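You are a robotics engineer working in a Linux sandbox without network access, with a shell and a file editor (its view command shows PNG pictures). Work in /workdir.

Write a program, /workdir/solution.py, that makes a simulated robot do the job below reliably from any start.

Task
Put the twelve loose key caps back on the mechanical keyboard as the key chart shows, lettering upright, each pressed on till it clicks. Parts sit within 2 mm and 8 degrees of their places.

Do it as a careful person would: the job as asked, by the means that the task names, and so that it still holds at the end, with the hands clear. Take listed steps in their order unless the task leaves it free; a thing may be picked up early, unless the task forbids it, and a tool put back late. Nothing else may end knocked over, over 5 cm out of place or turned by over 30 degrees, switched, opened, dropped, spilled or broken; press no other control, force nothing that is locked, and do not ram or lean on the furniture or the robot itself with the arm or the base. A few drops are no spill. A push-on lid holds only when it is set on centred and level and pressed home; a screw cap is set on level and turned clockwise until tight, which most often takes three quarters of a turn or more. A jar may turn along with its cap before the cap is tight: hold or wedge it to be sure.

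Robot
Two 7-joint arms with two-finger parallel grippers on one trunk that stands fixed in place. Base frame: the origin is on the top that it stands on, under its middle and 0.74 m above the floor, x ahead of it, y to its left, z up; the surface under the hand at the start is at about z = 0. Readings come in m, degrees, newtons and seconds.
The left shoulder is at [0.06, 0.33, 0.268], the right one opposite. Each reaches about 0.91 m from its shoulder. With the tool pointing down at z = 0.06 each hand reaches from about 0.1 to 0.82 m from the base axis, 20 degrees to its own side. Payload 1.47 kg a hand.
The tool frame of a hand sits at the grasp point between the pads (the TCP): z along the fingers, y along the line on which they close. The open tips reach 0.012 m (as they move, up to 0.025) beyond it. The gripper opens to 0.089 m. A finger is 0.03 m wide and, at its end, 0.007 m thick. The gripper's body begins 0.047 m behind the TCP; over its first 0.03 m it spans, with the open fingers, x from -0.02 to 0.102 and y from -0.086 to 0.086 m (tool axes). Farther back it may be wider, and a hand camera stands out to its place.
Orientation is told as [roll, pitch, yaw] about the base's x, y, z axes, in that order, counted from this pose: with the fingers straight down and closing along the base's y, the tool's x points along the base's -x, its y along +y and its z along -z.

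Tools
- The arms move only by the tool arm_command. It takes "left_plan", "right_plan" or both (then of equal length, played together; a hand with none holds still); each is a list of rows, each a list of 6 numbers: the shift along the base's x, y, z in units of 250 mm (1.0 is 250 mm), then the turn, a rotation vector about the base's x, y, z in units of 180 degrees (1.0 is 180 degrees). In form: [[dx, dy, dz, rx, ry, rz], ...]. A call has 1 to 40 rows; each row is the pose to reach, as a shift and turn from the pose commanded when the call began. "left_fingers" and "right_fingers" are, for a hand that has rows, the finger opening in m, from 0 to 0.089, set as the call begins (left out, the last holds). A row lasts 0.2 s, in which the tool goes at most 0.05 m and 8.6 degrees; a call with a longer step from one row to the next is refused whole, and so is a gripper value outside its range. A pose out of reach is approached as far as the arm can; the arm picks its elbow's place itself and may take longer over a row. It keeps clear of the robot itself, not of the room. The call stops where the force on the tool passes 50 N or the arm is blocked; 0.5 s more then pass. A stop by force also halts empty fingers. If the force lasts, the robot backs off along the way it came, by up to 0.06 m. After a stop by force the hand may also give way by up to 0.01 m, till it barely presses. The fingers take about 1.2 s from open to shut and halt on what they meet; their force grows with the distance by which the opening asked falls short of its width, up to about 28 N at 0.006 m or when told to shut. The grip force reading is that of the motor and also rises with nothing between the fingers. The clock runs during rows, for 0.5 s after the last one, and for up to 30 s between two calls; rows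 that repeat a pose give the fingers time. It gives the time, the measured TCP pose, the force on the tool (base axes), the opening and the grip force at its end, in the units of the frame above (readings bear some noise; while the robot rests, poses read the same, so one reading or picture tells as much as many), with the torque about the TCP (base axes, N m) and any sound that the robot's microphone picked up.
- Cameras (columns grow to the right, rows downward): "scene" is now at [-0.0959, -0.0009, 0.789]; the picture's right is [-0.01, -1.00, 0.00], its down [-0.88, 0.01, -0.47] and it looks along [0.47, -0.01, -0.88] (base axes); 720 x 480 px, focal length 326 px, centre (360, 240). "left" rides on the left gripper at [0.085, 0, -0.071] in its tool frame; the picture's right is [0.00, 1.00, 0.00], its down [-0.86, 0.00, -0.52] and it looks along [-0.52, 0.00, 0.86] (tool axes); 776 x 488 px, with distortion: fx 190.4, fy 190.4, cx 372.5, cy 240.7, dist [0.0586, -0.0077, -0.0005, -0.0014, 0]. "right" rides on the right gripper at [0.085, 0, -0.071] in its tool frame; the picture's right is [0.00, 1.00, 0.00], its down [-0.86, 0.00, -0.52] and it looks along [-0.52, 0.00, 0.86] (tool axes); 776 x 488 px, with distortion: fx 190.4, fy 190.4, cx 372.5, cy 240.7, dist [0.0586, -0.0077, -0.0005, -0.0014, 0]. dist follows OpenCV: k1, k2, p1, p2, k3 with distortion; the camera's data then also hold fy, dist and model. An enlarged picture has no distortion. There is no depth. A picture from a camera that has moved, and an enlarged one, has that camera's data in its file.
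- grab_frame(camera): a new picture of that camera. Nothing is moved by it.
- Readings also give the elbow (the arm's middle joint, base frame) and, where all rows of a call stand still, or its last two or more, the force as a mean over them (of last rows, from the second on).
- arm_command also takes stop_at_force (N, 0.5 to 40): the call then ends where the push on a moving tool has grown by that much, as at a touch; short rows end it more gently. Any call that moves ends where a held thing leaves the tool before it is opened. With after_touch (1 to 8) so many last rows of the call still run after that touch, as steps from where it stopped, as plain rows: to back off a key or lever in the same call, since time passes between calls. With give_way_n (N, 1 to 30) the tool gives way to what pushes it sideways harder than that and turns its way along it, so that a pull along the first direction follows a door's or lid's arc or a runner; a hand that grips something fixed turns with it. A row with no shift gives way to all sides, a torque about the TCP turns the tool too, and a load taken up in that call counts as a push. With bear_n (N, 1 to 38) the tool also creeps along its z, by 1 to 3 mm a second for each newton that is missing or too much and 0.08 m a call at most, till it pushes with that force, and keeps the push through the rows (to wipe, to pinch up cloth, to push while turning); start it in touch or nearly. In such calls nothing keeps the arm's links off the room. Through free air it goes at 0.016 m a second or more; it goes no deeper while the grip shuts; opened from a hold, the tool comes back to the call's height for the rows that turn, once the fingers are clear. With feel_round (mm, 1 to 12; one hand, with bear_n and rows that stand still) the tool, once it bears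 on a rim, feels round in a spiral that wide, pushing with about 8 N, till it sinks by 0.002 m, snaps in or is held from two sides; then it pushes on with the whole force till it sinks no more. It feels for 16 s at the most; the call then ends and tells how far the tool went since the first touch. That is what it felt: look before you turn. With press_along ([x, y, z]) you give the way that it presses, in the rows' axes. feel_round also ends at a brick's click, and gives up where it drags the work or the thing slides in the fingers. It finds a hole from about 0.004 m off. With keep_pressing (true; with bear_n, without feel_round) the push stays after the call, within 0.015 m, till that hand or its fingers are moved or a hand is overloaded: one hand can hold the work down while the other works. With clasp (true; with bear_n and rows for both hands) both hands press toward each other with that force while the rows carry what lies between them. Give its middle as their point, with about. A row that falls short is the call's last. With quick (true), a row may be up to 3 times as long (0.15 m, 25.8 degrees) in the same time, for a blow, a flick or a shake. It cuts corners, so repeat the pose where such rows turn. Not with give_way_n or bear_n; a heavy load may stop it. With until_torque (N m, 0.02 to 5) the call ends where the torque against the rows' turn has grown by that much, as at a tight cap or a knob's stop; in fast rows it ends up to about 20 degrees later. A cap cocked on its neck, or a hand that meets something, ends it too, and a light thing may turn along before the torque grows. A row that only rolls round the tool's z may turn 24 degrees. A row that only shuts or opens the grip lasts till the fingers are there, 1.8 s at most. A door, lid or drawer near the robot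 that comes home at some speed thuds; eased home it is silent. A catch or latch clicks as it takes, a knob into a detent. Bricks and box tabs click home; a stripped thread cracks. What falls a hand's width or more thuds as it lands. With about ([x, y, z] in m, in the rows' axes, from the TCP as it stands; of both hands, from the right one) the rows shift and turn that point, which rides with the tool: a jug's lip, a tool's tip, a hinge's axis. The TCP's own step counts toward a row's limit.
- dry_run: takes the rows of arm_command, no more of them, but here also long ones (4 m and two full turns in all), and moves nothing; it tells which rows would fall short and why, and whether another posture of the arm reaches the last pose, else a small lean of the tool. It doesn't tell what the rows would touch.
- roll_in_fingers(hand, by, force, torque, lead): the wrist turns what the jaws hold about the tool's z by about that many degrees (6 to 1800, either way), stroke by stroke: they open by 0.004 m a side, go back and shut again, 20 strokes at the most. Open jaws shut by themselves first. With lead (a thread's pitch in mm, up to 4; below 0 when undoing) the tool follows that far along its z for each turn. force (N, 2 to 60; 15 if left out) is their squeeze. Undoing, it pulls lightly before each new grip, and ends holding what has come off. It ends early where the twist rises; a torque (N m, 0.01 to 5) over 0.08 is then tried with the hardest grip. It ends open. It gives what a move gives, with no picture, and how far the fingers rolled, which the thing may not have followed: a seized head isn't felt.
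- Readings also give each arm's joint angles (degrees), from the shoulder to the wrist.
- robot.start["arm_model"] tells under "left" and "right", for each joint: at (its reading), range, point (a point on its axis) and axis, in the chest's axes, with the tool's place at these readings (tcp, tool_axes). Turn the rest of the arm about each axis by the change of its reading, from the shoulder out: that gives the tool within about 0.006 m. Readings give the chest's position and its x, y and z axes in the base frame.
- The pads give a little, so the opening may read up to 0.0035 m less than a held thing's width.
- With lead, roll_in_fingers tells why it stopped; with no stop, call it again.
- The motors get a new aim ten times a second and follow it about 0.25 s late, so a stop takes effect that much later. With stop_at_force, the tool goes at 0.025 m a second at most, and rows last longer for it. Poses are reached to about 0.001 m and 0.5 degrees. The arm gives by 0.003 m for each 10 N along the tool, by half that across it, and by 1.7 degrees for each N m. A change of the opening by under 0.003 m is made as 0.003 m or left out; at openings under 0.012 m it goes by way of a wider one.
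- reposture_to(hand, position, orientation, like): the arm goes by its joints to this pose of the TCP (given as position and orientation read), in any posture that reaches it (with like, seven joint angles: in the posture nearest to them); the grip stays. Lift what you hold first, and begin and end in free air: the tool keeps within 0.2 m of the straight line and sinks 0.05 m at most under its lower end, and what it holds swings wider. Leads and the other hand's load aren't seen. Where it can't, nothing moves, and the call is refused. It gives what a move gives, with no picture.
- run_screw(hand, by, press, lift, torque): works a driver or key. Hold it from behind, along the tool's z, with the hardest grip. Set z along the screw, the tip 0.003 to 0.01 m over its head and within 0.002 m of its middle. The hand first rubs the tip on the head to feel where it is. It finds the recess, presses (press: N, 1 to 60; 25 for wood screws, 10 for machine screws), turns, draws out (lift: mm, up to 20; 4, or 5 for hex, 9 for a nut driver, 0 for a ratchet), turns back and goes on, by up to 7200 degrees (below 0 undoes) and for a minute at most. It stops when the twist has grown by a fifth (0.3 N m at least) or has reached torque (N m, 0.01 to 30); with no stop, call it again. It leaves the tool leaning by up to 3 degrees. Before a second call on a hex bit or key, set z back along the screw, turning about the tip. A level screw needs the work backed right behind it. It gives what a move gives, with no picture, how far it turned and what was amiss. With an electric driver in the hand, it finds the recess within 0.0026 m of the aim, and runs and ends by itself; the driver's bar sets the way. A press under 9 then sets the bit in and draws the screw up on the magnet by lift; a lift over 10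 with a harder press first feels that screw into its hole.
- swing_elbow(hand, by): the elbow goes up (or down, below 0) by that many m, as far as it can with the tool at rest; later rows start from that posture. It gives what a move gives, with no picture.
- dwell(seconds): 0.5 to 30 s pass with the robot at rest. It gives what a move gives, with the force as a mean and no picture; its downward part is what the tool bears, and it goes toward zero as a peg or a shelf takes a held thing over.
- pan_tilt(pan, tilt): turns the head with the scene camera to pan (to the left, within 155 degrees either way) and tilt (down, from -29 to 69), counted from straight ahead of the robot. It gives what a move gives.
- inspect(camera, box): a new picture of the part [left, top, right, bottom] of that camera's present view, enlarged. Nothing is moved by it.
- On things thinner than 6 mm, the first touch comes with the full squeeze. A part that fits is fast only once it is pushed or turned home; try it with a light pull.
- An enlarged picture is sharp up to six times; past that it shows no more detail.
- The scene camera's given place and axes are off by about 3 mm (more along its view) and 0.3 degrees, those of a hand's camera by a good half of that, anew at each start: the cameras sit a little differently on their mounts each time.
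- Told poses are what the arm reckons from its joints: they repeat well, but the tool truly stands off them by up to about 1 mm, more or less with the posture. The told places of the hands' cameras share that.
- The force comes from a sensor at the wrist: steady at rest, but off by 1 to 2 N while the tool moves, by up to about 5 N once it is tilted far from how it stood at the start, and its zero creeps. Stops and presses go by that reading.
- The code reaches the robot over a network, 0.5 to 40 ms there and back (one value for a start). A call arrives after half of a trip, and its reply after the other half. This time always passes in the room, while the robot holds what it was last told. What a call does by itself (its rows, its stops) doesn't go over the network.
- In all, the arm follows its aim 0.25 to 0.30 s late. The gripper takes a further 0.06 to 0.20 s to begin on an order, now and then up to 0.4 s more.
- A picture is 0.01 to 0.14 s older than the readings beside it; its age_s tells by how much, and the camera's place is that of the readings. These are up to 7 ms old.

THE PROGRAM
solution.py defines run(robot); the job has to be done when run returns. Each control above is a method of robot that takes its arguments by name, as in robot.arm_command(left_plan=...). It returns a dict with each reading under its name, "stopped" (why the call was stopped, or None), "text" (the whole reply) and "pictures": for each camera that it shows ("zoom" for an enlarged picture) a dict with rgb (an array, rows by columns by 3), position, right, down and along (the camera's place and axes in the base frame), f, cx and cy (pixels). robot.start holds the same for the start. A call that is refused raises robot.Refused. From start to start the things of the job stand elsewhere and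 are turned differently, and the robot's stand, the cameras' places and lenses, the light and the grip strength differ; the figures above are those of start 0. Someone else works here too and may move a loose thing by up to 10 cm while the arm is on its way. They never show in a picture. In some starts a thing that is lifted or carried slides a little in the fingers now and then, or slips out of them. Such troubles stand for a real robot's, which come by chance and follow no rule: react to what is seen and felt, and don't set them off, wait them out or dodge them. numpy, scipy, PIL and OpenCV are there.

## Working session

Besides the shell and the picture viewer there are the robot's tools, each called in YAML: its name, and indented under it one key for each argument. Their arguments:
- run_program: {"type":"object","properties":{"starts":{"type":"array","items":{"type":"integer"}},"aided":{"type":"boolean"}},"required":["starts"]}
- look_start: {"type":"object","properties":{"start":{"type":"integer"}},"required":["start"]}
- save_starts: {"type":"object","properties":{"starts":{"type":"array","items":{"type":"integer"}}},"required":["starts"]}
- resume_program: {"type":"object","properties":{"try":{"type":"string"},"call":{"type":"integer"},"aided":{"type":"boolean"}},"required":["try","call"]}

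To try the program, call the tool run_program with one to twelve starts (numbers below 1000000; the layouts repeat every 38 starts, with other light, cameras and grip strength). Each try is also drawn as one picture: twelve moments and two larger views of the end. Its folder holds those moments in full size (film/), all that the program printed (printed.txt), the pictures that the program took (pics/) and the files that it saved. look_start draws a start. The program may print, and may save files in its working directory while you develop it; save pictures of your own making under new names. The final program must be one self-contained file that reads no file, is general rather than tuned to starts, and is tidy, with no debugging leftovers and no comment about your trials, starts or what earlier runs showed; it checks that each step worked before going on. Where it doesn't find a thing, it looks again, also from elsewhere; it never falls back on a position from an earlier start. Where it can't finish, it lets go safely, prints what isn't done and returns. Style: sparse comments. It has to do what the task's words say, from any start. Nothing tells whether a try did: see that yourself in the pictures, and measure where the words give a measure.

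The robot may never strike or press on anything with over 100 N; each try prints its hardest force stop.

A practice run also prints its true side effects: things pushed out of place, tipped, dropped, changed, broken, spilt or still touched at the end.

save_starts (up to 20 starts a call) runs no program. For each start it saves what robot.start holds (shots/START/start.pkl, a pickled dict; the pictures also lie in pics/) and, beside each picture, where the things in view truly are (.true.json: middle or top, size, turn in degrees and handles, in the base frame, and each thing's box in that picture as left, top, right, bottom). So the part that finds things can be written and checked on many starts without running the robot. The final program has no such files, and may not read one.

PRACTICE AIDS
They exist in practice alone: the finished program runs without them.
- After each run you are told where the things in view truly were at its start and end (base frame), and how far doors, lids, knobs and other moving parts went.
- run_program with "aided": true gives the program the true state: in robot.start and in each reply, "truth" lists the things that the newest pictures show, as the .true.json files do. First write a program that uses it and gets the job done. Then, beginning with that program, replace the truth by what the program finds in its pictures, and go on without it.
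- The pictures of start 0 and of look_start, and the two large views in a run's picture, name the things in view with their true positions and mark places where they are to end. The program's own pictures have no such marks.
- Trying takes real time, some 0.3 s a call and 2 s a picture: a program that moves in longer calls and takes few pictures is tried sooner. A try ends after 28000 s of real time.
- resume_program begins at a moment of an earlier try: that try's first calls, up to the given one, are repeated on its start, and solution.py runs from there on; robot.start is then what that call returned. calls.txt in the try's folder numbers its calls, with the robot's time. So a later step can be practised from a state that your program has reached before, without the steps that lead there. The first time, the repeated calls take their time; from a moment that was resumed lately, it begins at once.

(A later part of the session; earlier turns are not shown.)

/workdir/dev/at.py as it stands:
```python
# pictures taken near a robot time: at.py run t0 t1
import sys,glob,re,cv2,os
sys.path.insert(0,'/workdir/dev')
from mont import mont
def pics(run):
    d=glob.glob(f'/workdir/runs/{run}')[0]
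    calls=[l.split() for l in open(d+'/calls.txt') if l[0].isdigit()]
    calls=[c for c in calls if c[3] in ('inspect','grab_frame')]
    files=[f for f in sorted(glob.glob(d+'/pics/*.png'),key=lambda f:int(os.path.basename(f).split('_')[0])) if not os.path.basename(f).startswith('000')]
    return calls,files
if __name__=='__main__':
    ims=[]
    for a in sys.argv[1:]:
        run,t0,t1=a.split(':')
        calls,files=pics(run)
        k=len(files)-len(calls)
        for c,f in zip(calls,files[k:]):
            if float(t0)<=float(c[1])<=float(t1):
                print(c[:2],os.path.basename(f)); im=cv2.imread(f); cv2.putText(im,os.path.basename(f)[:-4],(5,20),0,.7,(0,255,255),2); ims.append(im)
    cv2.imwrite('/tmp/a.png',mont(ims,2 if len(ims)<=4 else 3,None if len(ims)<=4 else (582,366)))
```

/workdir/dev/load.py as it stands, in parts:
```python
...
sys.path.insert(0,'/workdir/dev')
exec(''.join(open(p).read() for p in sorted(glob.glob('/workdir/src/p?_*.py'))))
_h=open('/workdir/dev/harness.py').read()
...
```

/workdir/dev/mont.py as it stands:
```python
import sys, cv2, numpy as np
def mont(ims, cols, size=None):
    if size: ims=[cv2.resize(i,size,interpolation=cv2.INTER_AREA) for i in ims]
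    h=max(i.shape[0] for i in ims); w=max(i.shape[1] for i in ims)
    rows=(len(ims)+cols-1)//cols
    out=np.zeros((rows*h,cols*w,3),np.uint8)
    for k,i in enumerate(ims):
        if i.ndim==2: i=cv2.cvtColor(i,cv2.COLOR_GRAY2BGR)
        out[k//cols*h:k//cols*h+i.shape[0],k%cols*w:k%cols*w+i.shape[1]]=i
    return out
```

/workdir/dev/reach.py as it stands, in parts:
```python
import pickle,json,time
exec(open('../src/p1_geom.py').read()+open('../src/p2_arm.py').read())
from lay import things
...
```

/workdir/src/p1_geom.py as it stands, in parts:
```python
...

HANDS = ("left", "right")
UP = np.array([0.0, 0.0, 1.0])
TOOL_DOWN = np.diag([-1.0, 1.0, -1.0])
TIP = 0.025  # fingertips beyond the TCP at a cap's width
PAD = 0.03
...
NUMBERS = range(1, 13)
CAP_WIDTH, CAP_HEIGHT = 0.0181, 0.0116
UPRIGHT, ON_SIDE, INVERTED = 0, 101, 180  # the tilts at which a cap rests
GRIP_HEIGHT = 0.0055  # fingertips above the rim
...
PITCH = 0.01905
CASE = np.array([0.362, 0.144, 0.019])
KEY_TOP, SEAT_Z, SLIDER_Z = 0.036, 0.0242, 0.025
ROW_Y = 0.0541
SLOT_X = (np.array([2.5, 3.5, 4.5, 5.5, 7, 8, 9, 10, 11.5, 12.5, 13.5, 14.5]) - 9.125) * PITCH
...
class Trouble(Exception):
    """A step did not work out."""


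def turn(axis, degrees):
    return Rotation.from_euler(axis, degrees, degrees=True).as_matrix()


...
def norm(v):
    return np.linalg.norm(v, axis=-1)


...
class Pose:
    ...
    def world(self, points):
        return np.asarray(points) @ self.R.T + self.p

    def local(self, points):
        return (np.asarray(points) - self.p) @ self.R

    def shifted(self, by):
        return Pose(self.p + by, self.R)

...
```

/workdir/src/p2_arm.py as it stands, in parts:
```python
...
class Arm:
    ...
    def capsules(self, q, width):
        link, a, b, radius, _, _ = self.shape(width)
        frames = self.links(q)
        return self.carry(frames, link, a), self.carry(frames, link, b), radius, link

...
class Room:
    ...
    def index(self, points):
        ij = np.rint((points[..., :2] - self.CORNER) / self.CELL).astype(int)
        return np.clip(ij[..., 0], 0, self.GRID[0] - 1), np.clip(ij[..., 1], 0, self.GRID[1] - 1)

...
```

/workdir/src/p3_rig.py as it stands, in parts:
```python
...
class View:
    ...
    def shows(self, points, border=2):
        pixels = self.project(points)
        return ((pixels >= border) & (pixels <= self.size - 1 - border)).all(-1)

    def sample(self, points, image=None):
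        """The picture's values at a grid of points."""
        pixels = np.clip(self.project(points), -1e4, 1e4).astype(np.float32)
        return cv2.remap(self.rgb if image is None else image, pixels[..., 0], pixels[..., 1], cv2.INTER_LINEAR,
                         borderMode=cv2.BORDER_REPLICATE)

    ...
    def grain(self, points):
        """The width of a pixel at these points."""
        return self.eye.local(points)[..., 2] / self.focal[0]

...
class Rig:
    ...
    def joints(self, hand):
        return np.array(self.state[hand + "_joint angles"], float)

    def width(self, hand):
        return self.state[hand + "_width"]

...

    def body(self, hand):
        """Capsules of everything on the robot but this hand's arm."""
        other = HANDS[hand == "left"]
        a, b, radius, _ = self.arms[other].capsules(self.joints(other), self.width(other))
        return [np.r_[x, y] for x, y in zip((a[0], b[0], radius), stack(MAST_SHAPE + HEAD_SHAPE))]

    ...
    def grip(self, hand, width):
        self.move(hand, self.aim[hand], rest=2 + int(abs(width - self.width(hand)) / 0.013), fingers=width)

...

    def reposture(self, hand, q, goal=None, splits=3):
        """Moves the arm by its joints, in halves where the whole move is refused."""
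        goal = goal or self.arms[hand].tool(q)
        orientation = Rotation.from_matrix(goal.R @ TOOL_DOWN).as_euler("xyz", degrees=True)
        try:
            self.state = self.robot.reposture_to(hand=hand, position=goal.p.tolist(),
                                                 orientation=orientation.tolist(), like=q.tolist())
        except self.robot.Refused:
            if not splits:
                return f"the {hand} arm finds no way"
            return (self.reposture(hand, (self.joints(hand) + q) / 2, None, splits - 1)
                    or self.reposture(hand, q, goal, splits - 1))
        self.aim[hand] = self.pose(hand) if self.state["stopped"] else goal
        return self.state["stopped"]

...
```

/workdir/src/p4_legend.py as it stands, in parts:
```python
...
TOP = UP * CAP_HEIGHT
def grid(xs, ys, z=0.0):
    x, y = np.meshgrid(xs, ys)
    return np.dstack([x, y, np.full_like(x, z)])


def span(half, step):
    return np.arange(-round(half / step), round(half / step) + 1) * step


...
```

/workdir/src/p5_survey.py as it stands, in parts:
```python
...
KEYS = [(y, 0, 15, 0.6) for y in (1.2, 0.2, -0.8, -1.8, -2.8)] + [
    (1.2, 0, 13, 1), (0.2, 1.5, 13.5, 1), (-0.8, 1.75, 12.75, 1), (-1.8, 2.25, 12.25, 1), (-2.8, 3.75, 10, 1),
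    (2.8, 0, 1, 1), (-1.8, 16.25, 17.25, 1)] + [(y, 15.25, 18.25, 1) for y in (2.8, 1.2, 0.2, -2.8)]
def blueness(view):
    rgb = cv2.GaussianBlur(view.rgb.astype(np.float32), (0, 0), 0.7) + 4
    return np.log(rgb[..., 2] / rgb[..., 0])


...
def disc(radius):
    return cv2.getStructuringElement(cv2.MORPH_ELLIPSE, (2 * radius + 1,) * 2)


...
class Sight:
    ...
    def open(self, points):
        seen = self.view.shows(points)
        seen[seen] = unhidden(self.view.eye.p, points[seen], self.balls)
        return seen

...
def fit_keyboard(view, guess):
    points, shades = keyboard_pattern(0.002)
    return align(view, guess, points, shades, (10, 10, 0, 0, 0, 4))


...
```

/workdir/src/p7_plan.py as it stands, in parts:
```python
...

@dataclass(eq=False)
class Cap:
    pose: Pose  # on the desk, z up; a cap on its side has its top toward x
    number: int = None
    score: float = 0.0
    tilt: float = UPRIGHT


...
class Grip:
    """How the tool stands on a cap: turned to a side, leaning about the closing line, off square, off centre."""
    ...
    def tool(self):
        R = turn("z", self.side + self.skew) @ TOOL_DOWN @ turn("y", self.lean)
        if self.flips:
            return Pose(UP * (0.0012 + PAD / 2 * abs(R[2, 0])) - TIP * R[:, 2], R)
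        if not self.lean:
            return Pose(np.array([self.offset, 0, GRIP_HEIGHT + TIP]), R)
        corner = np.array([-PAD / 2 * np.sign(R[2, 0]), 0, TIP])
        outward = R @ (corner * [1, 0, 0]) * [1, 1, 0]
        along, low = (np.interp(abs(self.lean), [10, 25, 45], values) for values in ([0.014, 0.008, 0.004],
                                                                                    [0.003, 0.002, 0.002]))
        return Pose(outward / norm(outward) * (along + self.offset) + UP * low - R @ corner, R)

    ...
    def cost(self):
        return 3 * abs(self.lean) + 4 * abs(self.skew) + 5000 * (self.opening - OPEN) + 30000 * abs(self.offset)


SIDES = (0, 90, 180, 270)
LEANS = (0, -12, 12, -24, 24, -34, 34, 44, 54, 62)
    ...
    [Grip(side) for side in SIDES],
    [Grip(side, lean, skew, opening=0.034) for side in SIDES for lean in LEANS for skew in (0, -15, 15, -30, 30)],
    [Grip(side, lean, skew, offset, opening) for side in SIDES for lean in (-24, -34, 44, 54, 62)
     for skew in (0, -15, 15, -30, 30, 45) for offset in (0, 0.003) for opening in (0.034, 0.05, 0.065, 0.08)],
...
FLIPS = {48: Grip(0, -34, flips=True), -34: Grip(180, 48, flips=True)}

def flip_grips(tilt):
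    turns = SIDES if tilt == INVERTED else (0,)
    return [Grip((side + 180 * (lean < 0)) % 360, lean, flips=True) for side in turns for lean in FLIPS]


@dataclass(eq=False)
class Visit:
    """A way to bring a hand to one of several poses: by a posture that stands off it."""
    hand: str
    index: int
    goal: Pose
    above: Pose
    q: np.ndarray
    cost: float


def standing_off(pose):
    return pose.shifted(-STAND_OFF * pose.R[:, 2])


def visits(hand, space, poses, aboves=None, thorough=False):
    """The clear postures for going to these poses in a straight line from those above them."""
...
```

View /tmp/a.png

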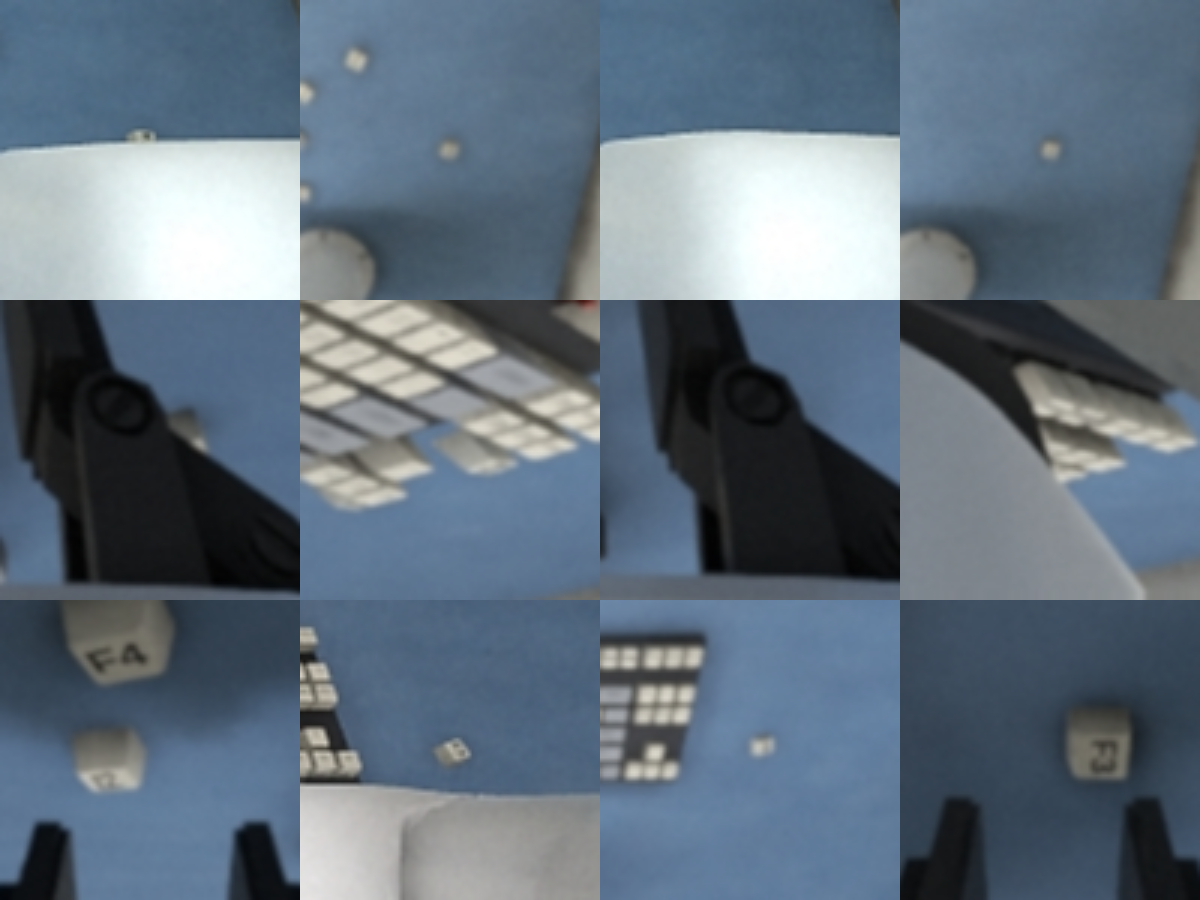

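```bash
cd /workdir; python3 dev/at.py 034_start0:784:785.1 034_start27:462:470 034_start35:565:575; grep -c examine runs/034_start0/notes.txt; grep -B2 "examine 2" runs/034_start0/notes.txt | grep -v travel| cut -c1-150; grep -A4 "^F3" runs/028_start30/notes.txt | cut -c1-150
```

```text
['741', '785.0'] 799_zoom.png
['742', '785.1'] 800_right.png
['459', '462.3'] 503_zoom.png
['466', '469.6'] 510_zoom.png
['534', '565.5'] 584_zoom.png
['542', '574.7'] 592_zoom.png
28
F2 [0.1547 0.2585 0.    ] -93 Grip(side=180, lean=-24, skew=0, offset=0, opening=0.034, flips=False) left [107. -54. -54. 174. -47.  82.   7.] 155
  examine 2 0.809 0.019 [-3.4 -0.9  0. ] 0.5
--
F2 [0.1547 0.2585 0.    ] -93 Grip(side=180, lean=-24, skew=0, offset=0, opening=0.034, flips=False) right [  40.   30.   37.  122.  -49.   14. -152.]
  examine 2 0.837 0.006 [-4.1 -2.7 -0. ] 0.7
--
F2 [0.1547 0.2585 0.    ] -93 Grip(side=180, lean=-24, skew=0, offset=0, opening=0.034, flips=False) right [  40.   30.   37.  122.  -49.   14. -152.]
  examine 2 0.838 0.009 [-3.8 -2.3  0. ] 0.7
--
F2 [0.1547 0.2585 0.    ] -93 Grip(side=180, lean=-24, skew=0, offset=0, opening=0.034, flips=False) right [  40.   30.   37.  122.  -49.   14. -152.]
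  examine 2 0.849 0.009 [-4.1 -2.3  0. ] 0.6
--
F2 [ 0.1547  0.2585 -0.    ] -93 Grip(side=180, lean=-24, skew=0, offset=0, opening=0.034, flips=False) right [  40.   30.   37.  122.  -49.   14. -15
  examine 2 0.844 0.010 [-3.8 -2.   0. ] 0.7
--
F2 [0.1547 0.2585 0.    ] -93 Grip(side=180, lean=-24, skew=0, offset=0, opening=0.034, flips=False) right [  40.   30.   37.  122.  -49.   14. -152.]
  examine 2 0.831 0.010 [-4.1 -2.6  0. ] 0.8
--
F2 [0.1547 0.2585 0.    ] -93 Grip(side=180, lean=-24, skew=0, offset=0, opening=0.034, flips=False) right [  40.   30.   37.  122.  -49.   14. -152.]
  examine 2 0.836 0.004 [-3.6 -2.8  0. ] 0.7
F3 [ 0.2384 -0.6581  0.    ] -162 Grip(side=180, lean=-34, skew=-15, offset=0, opening=0.034, flips=False) right [-27.  -0. -52. 152.  59.  40.  47.] 
  travel right 2 2 off 1.2 t 269.7
  examine None
@ 309 t 269.7
F8 [ 0.093 -0.241  0.   ] 75 Grip(side=180, lean=-34, skew=0, offset=0, opening=0.034, flips=False) left [  80.   29.  -11.  120.  -96.  -24. -112.] 3
--
F3 [ 0.2384 -0.6581  0.    ] -162 Grip(side=0, lean=0, skew=0, offset=-0.0, opening=0.03, flips=False) right [-29.  -2. -32. 148.  -1.  33. -78.] 0
  travel right 1 2 off 3.4 t 543.1
  examine None
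@ 562 t 543.1
F3 [ 0.2445 -0.6703  0.    ] -162 Grip(side=0, lean=0, skew=0, offset=-0.0, opening=0.03, flips=False) right [-30.   1. -32. 146.   1.  34. -80.] 0
  travel right 1 1 off 3.6 t 544.2
  examine 3 0.981 0.076 [0.2 0.5 0. ] 0.0
  gripped 0.016 28.1 [0.2 0.2 0.2]
  in hand 3 0.992 p [-0.3  0.1 30.7] r 0.0 w 0.016
```

View /tmp/a.png

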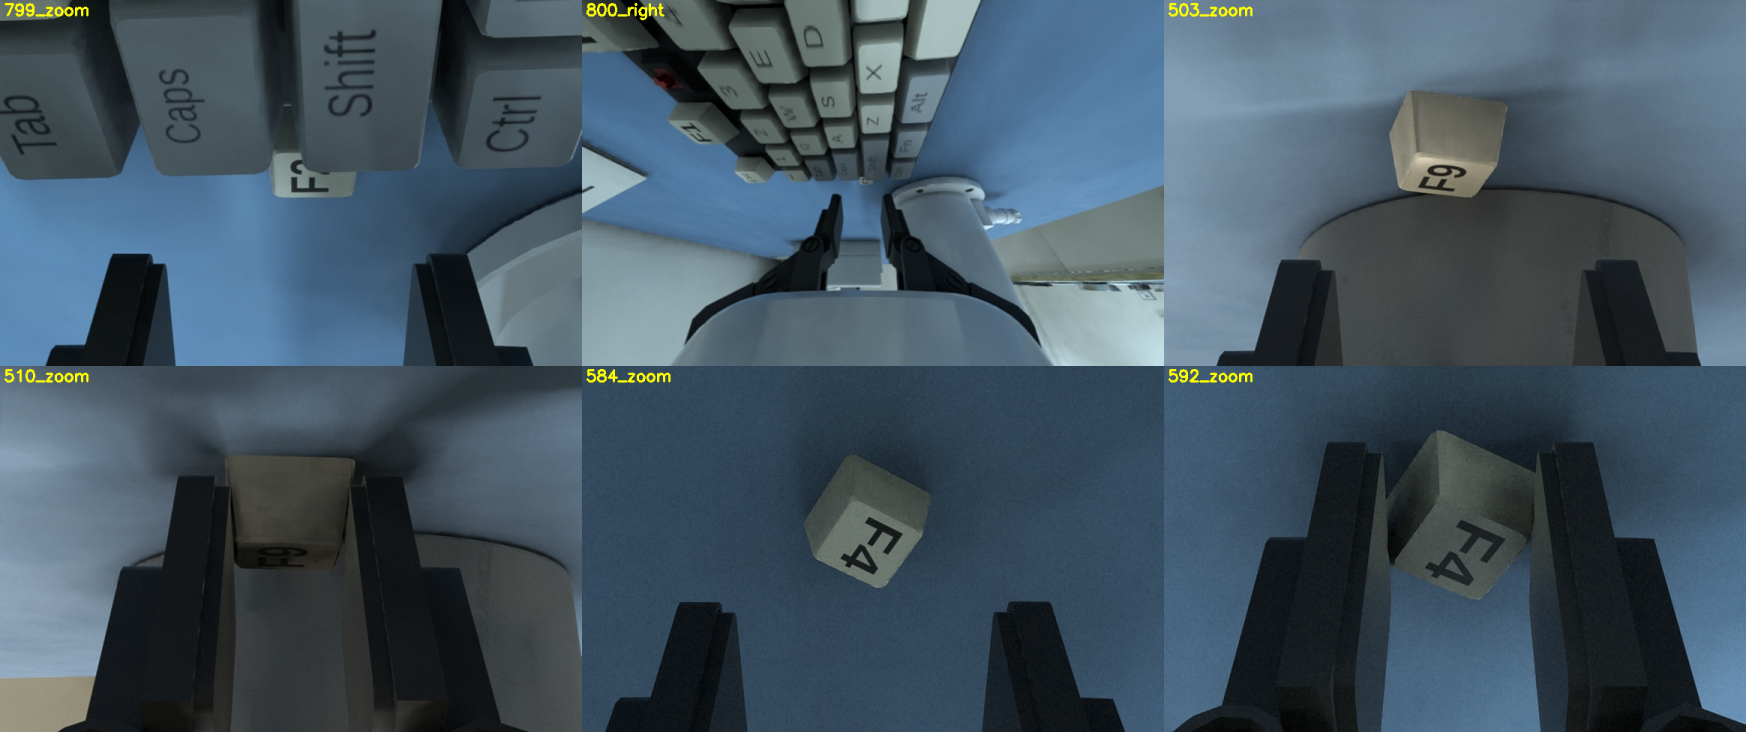

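```bash
cd /workdir; cp -r src /tmp/src_034; cat > src/p6z_lost.py <<'E'


# ---------------------------------------------------------------- caps that have fallen

@dataclass(eq=False)
class Cap:
    pose: Pose  # on the desk, z up; a cap on its side has its top toward x
    number: int = None
    score: float = 0.0
    tilt: float = None  # None for a spot that may or may not be a cap


@functools.cache
def cap_corners(tilt):
    ring = np.array([(a * x, b * y, 0) for a in (-1, 1) for b in (-1, 1) for x, y in ((1, 0.92), (0.92, 1))]) / 2
    corners = np.r_[ring * CAP_WIDTH, ring * TOP_WIDTH + TOP] @ turn("y", tilt).T
    return corners - [(corners[:, 0].min() + corners[:, 0].max()) / 2, 0, corners[:, 2].min()]


def silhouette(cells, shape):
    hull = cv2.convexHull(np.rint(cells * 16).astype(np.int32))
    return cv2.fillConvexPoly(np.zeros(shape, np.uint8), hull, 255, cv2.LINE_AA, 4) / np.float32(255)


def match_outline(view, guess, reach):
    """The way of resting whose outline stands out best from the desk, within reach of the guessed cap."""
    cell, half, eye = 0.0003, 55, view.eye.p
    middle = guess.pose.world(TOP / 2)
    screen = Pose(middle, Rotation.align_vectors([middle - eye], [UP])[0].as_matrix())
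    steps = span(reach + half * cell, cell)
    blue = view.sample(screen.world(grid(steps, steps)), blueness(view))
    mask = np.clip((np.float32(np.percentile(blue, 75)) - blue - 0.1) / 0.2, 0, 1)
    soft = max(0.0007, 1.5 * view.grain(middle)) / cell
    matches = []
    for tilt, turns in ((UPRIGHT, span(45, 5)), (INVERTED, span(45, 5)), (ON_SIDE, span(180, 5))):
        for by in turns:
            pose = guess.pose * Pose.flat(0, 0, by)
            corners = screen.local(pose.world(cap_corners(tilt)))
            cells = corners[:, :2] / (1 + corners[:, 2:] / norm(middle - eye)) / cell + half
            shape = silhouette(cells, (2 * half + 1,) * 2)
            edge = shape - cv2.GaussianBlur(shape, (0, 0), soft)
            _, score, _, at = cv2.minMaxLoc(cv2.matchTemplate(mask, edge / edge[edge > 0].sum(), cv2.TM_CCORR))
            ray = screen.world([*steps[np.array(at) + half], 0]) - eye
            shift = eye + ray * (middle[2] - eye[2]) / ray[2] - middle
            expected = tilt == guess.tilt and abs(by) < 8
            matches.append(Cap(pose.shifted(shift), None, score + 0.04 * expected, tilt))
    return max(matches, key=lambda match: match.score)


def keyboard_heights(points, seated):
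    """How high the keyboard stands at these points of its own axes."""
    x, y = points[..., 0] / PITCH + 9.125, points[..., 1] / PITCH
    heights = np.where((np.abs(points[..., :2]) < CASE[:2] / 2).all(-1), CASE[2], 0.0)
    for number, slot in zip(NUMBERS, SLOT_X):
        heights[np.abs(points[..., :2] - [slot, ROW_Y]).max(-1) < 0.008] = KEY_TOP if number in seated else STEM_TOP
    for row, begin, end, _ in KEYS:
        heights[(x > begin) & (x < end) & (np.abs(y - row) <= 0.5)] = KEY_TOP
    return heights


class Snapshot:
    """The keyboard as a parked camera sees it, squared up in the plane of the key tops."""

    CELL = 0.0005
    POINTS = grid(span(0.2, CELL), span(0.09, CELL), KEY_TOP)

    def __init__(self, view, keyboard, seated):
        pose = fit_keyboard(view, keyboard)[0]
        self.eye, self.seated = pose.local(view.eye.p), set(seated)
        self.image = cv2.GaussianBlur(np.sqrt(view.sample(pose.world(self.POINTS), view.gray)), (0, 0), 1.2)

    def cells(self, points):
        rays = points - self.eye
        flat = self.eye + rays * (KEY_TOP - self.eye[2]) / rays[..., 2:]
        return np.float32((flat - self.POINTS[0, 0])[..., :2] / self.CELL)

    def change(self, before):
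        """For each place, the share of a cap's area that looks other than it did before."""
        shift = cv2.phaseCorrelate(self.image, before.image)[0]
        old = cv2.warpAffine(before.image, np.c_[np.eye(2), -np.array(shift)], self.image.shape[::-1],
                             borderMode=cv2.BORDER_REPLICATE)
        old *= np.median(self.image / (old + 0.01))
        apart = np.maximum(self.image - cv2.dilate(old, disc(1)), cv2.erode(old, disc(1)) - self.image)
        counts = np.ones_like(old)
        for number in self.seated - before.seated:
            corners = cap_corners(UPRIGHT) * 1.2 + [SLOT_X[number - 1], ROW_Y, SEAT_Z - 0.001]
            counts *= 1 - silhouette(self.cells(corners), old.shape)
        area = disc(20) / disc(20).sum()
        changed = cv2.filter2D(np.clip(apart / 0.5 - 0.4, 0, 1) * counts, -1, area)
        return changed / np.maximum(cv2.filter2D(counts, -1, area), 0.7)


def find_stray(snapshots, references, seated):
    """The middle of a cap that lies on the keyboard, in the keyboard's axes, and how clearly it shows."""
    points = grid(span(CASE[0] / 2, 0.001), span(CASE[1] / 2, 0.001))
    support = cv2.erode(cv2.dilate(keyboard_heights(points, seated), disc(5)), disc(7))
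    changes = [now.change(before) for now, before in zip(snapshots, references)]
    found = []
    for lift in (0.005, 0.008, 0.011):
        points[..., 2] = support + lift
        votes = np.mean([cv2.remap(change, now.cells(points), None, cv2.INTER_LINEAR)
                         for now, change in zip(snapshots, changes)], 0)
        found.append((points.reshape(-1, 3)[votes.argmax()].copy(), votes.max()))
    return max(found, key=lambda match: match[1])
E
python3 - <<'E'
import re
def sub(p,a,b,n=1):
    s=open('/workdir/src/'+p).read(); assert s.count(a)>=1,(p,a); open('/workdir/src/'+p,'w').write(s.replace(a,b))
sub('p1_geom.py','CAP_WIDTH, CAP_HEIGHT = 0.0181, 0.0116','CAP_WIDTH, TOP_WIDTH, CAP_HEIGHT = 0.0181, 0.0136, 0.0116')
sub('p1_geom.py','KEY_TOP, SEAT_Z, SLIDER_Z = 0.036, 0.0242, 0.025','KEY_TOP, STEM_TOP, SLIDER_Z, SEAT_Z = 0.036, 0.029, 0.025, 0.0242')
sub('p1_geom.py','''    """A step did not work out."""
''','''    """A step did not work out."""


class Slip(Trouble):
    """The held cap left the fingers."""
''')
sub('p3_rig.py','''    def body(self, hand):
        """Capsules of everything on the robot but this hand's arm."""
        other = HANDS[hand == "left"]
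        a, b, radius, _ = self.arms[other].capsules(self.joints(other), self.width(other))
''','''    def body(self, other, q):
        """Capsules of the mast and of the other arm in this posture."""
        a, b, radius, _ = self.arms[other].capsules(q, self.width(other))
''')
sub('p3_rig.py','splits=3','splits=2')
sub('p1_geom.py','HANDS = ("left", "right")\n','HANDS = ("left", "right")\nOTHER = {"left": "right", "right": "left"}\n')
E
mv src/p6z_lost.py src/p7_lost.py; mv src/p8_job.py src/p9_job.py; mv src/p7_plan.py src/p8_plan.py; ls src
python3 - <<'E'
p='/workdir/src/p8_plan.py'; s=open(p).read()
a=s.index('@dataclass(eq=False)\nclass Cap:'); b=s.index('@dataclass(eq=False)\nclass Hold:')
s=s[:a]+s[b:]
s=s.replace('''    number: int
    pose: Pose  # as the cap is to be set down, in the tool's axes
    tilt: float = UPRIGHT
''','''    number: int  # None unless the cap is upright and was read
    pose: Pose  # as the cap is to be set down, in the tool's axes
''')
s=s.replace('''            return Pose(UP * (0.0012 + PAD / 2 * abs(R[2, 0])) - TIP * R[:, 2], R)
''','''            return Pose(np.array([-self.offset, 0, 0.0016 + PAD / 2 * abs(R[2, 0])]) - TIP * R[:, 2], R)
''')
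s=s.replace('''            return Pose(np.array([self.offset, 0, GRIP_HEIGHT + TIP]), R)
''','''            return Pose(R[:, 0] * self.offset + UP * (GRIP_HEIGHT + TIP), R)
''')
s=s.replace('30000 * abs(self.offset)','20000 * abs(self.offset)')
s=s.replace('''    [Grip(side, lean, skew, opening=0.034) for side in SIDES for lean in LEANS for skew in (0, -15, 15, -30, 30)],
''','''    [Grip(side, lean, skew, offset, 0.034) for side in SIDES for skew in (0, -15, 15, -30, 30)
     for lean, offset in [(lean, 0) for lean in LEANS] + [(0, -0.01), (0, 0.01)]],
''')
s=s.replace('''def flip_grips(tilt):
    turns = SIDES if tilt == INVERTED else (0,)
    return [Grip((side + 180 * (lean < 0)) % 360, lean, flips=True) for side in turns for lean in FLIPS]
''','''def flip_grips(tilt):
    turns, offset = (SIDES, 0) if tilt == INVERTED else ((0,), 0.004)
    return [Grip(side + 180 * (lean < 0), lean, offset=offset, flips=True) for side in turns for lean in FLIPS]


def fishing_grips(middle, seated):
    """(cost, opening, tool pose) for taking a cap off the keyboard, all in the keyboard's axes."""
    found = []
    for opening, side, lean in itertools.product((0.029, 0.038), range(0, 360, 30), (0, -24, 24, 45)):
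        R = turn("z", side) @ TOOL_DOWN @ turn("y", lean)
        swept = grid(span(PAD / 2 + 0.001, 0.002), span(opening / 2 + 0.008, 0.002))
        swept = np.concatenate([swept.reshape(-1, 3)] + [swept[:, [0, -1]].reshape(-1, 3) - UP * up
                                                         for up in np.arange(0.004, 0.025, 0.004)]) @ R.T
        for offset in span(0.012, 0.004):
            tip = middle * [1, 1, 0] + turn("z", side)[:, 0] * offset
            tip[2] = (keyboard_heights(swept + tip, seated) - swept[:, 2]).max() + 0.0015
            across, _, short = (middle - tip) @ R
            cost = 50000 * max(short + 0.001, 0) + 25000 * max(abs(across) - 0.005, 0) + 2000 * abs(across)
            found.append((cost + 3 * abs(lean) + 100 * (opening < 0.03), opening, Pose(tip - TIP * R[:, 2], R)))
    return sorted(found, key=lambda grip: grip[0])[:80]
''')
open(p,'w').write(s)
E
```

```text
p1_geom.py
p2_arm.py
p3_rig.py
p4_legend.py
p5_survey.py
p6_close.py
p7_lost.py
p8_plan.py
p9_job.py
```

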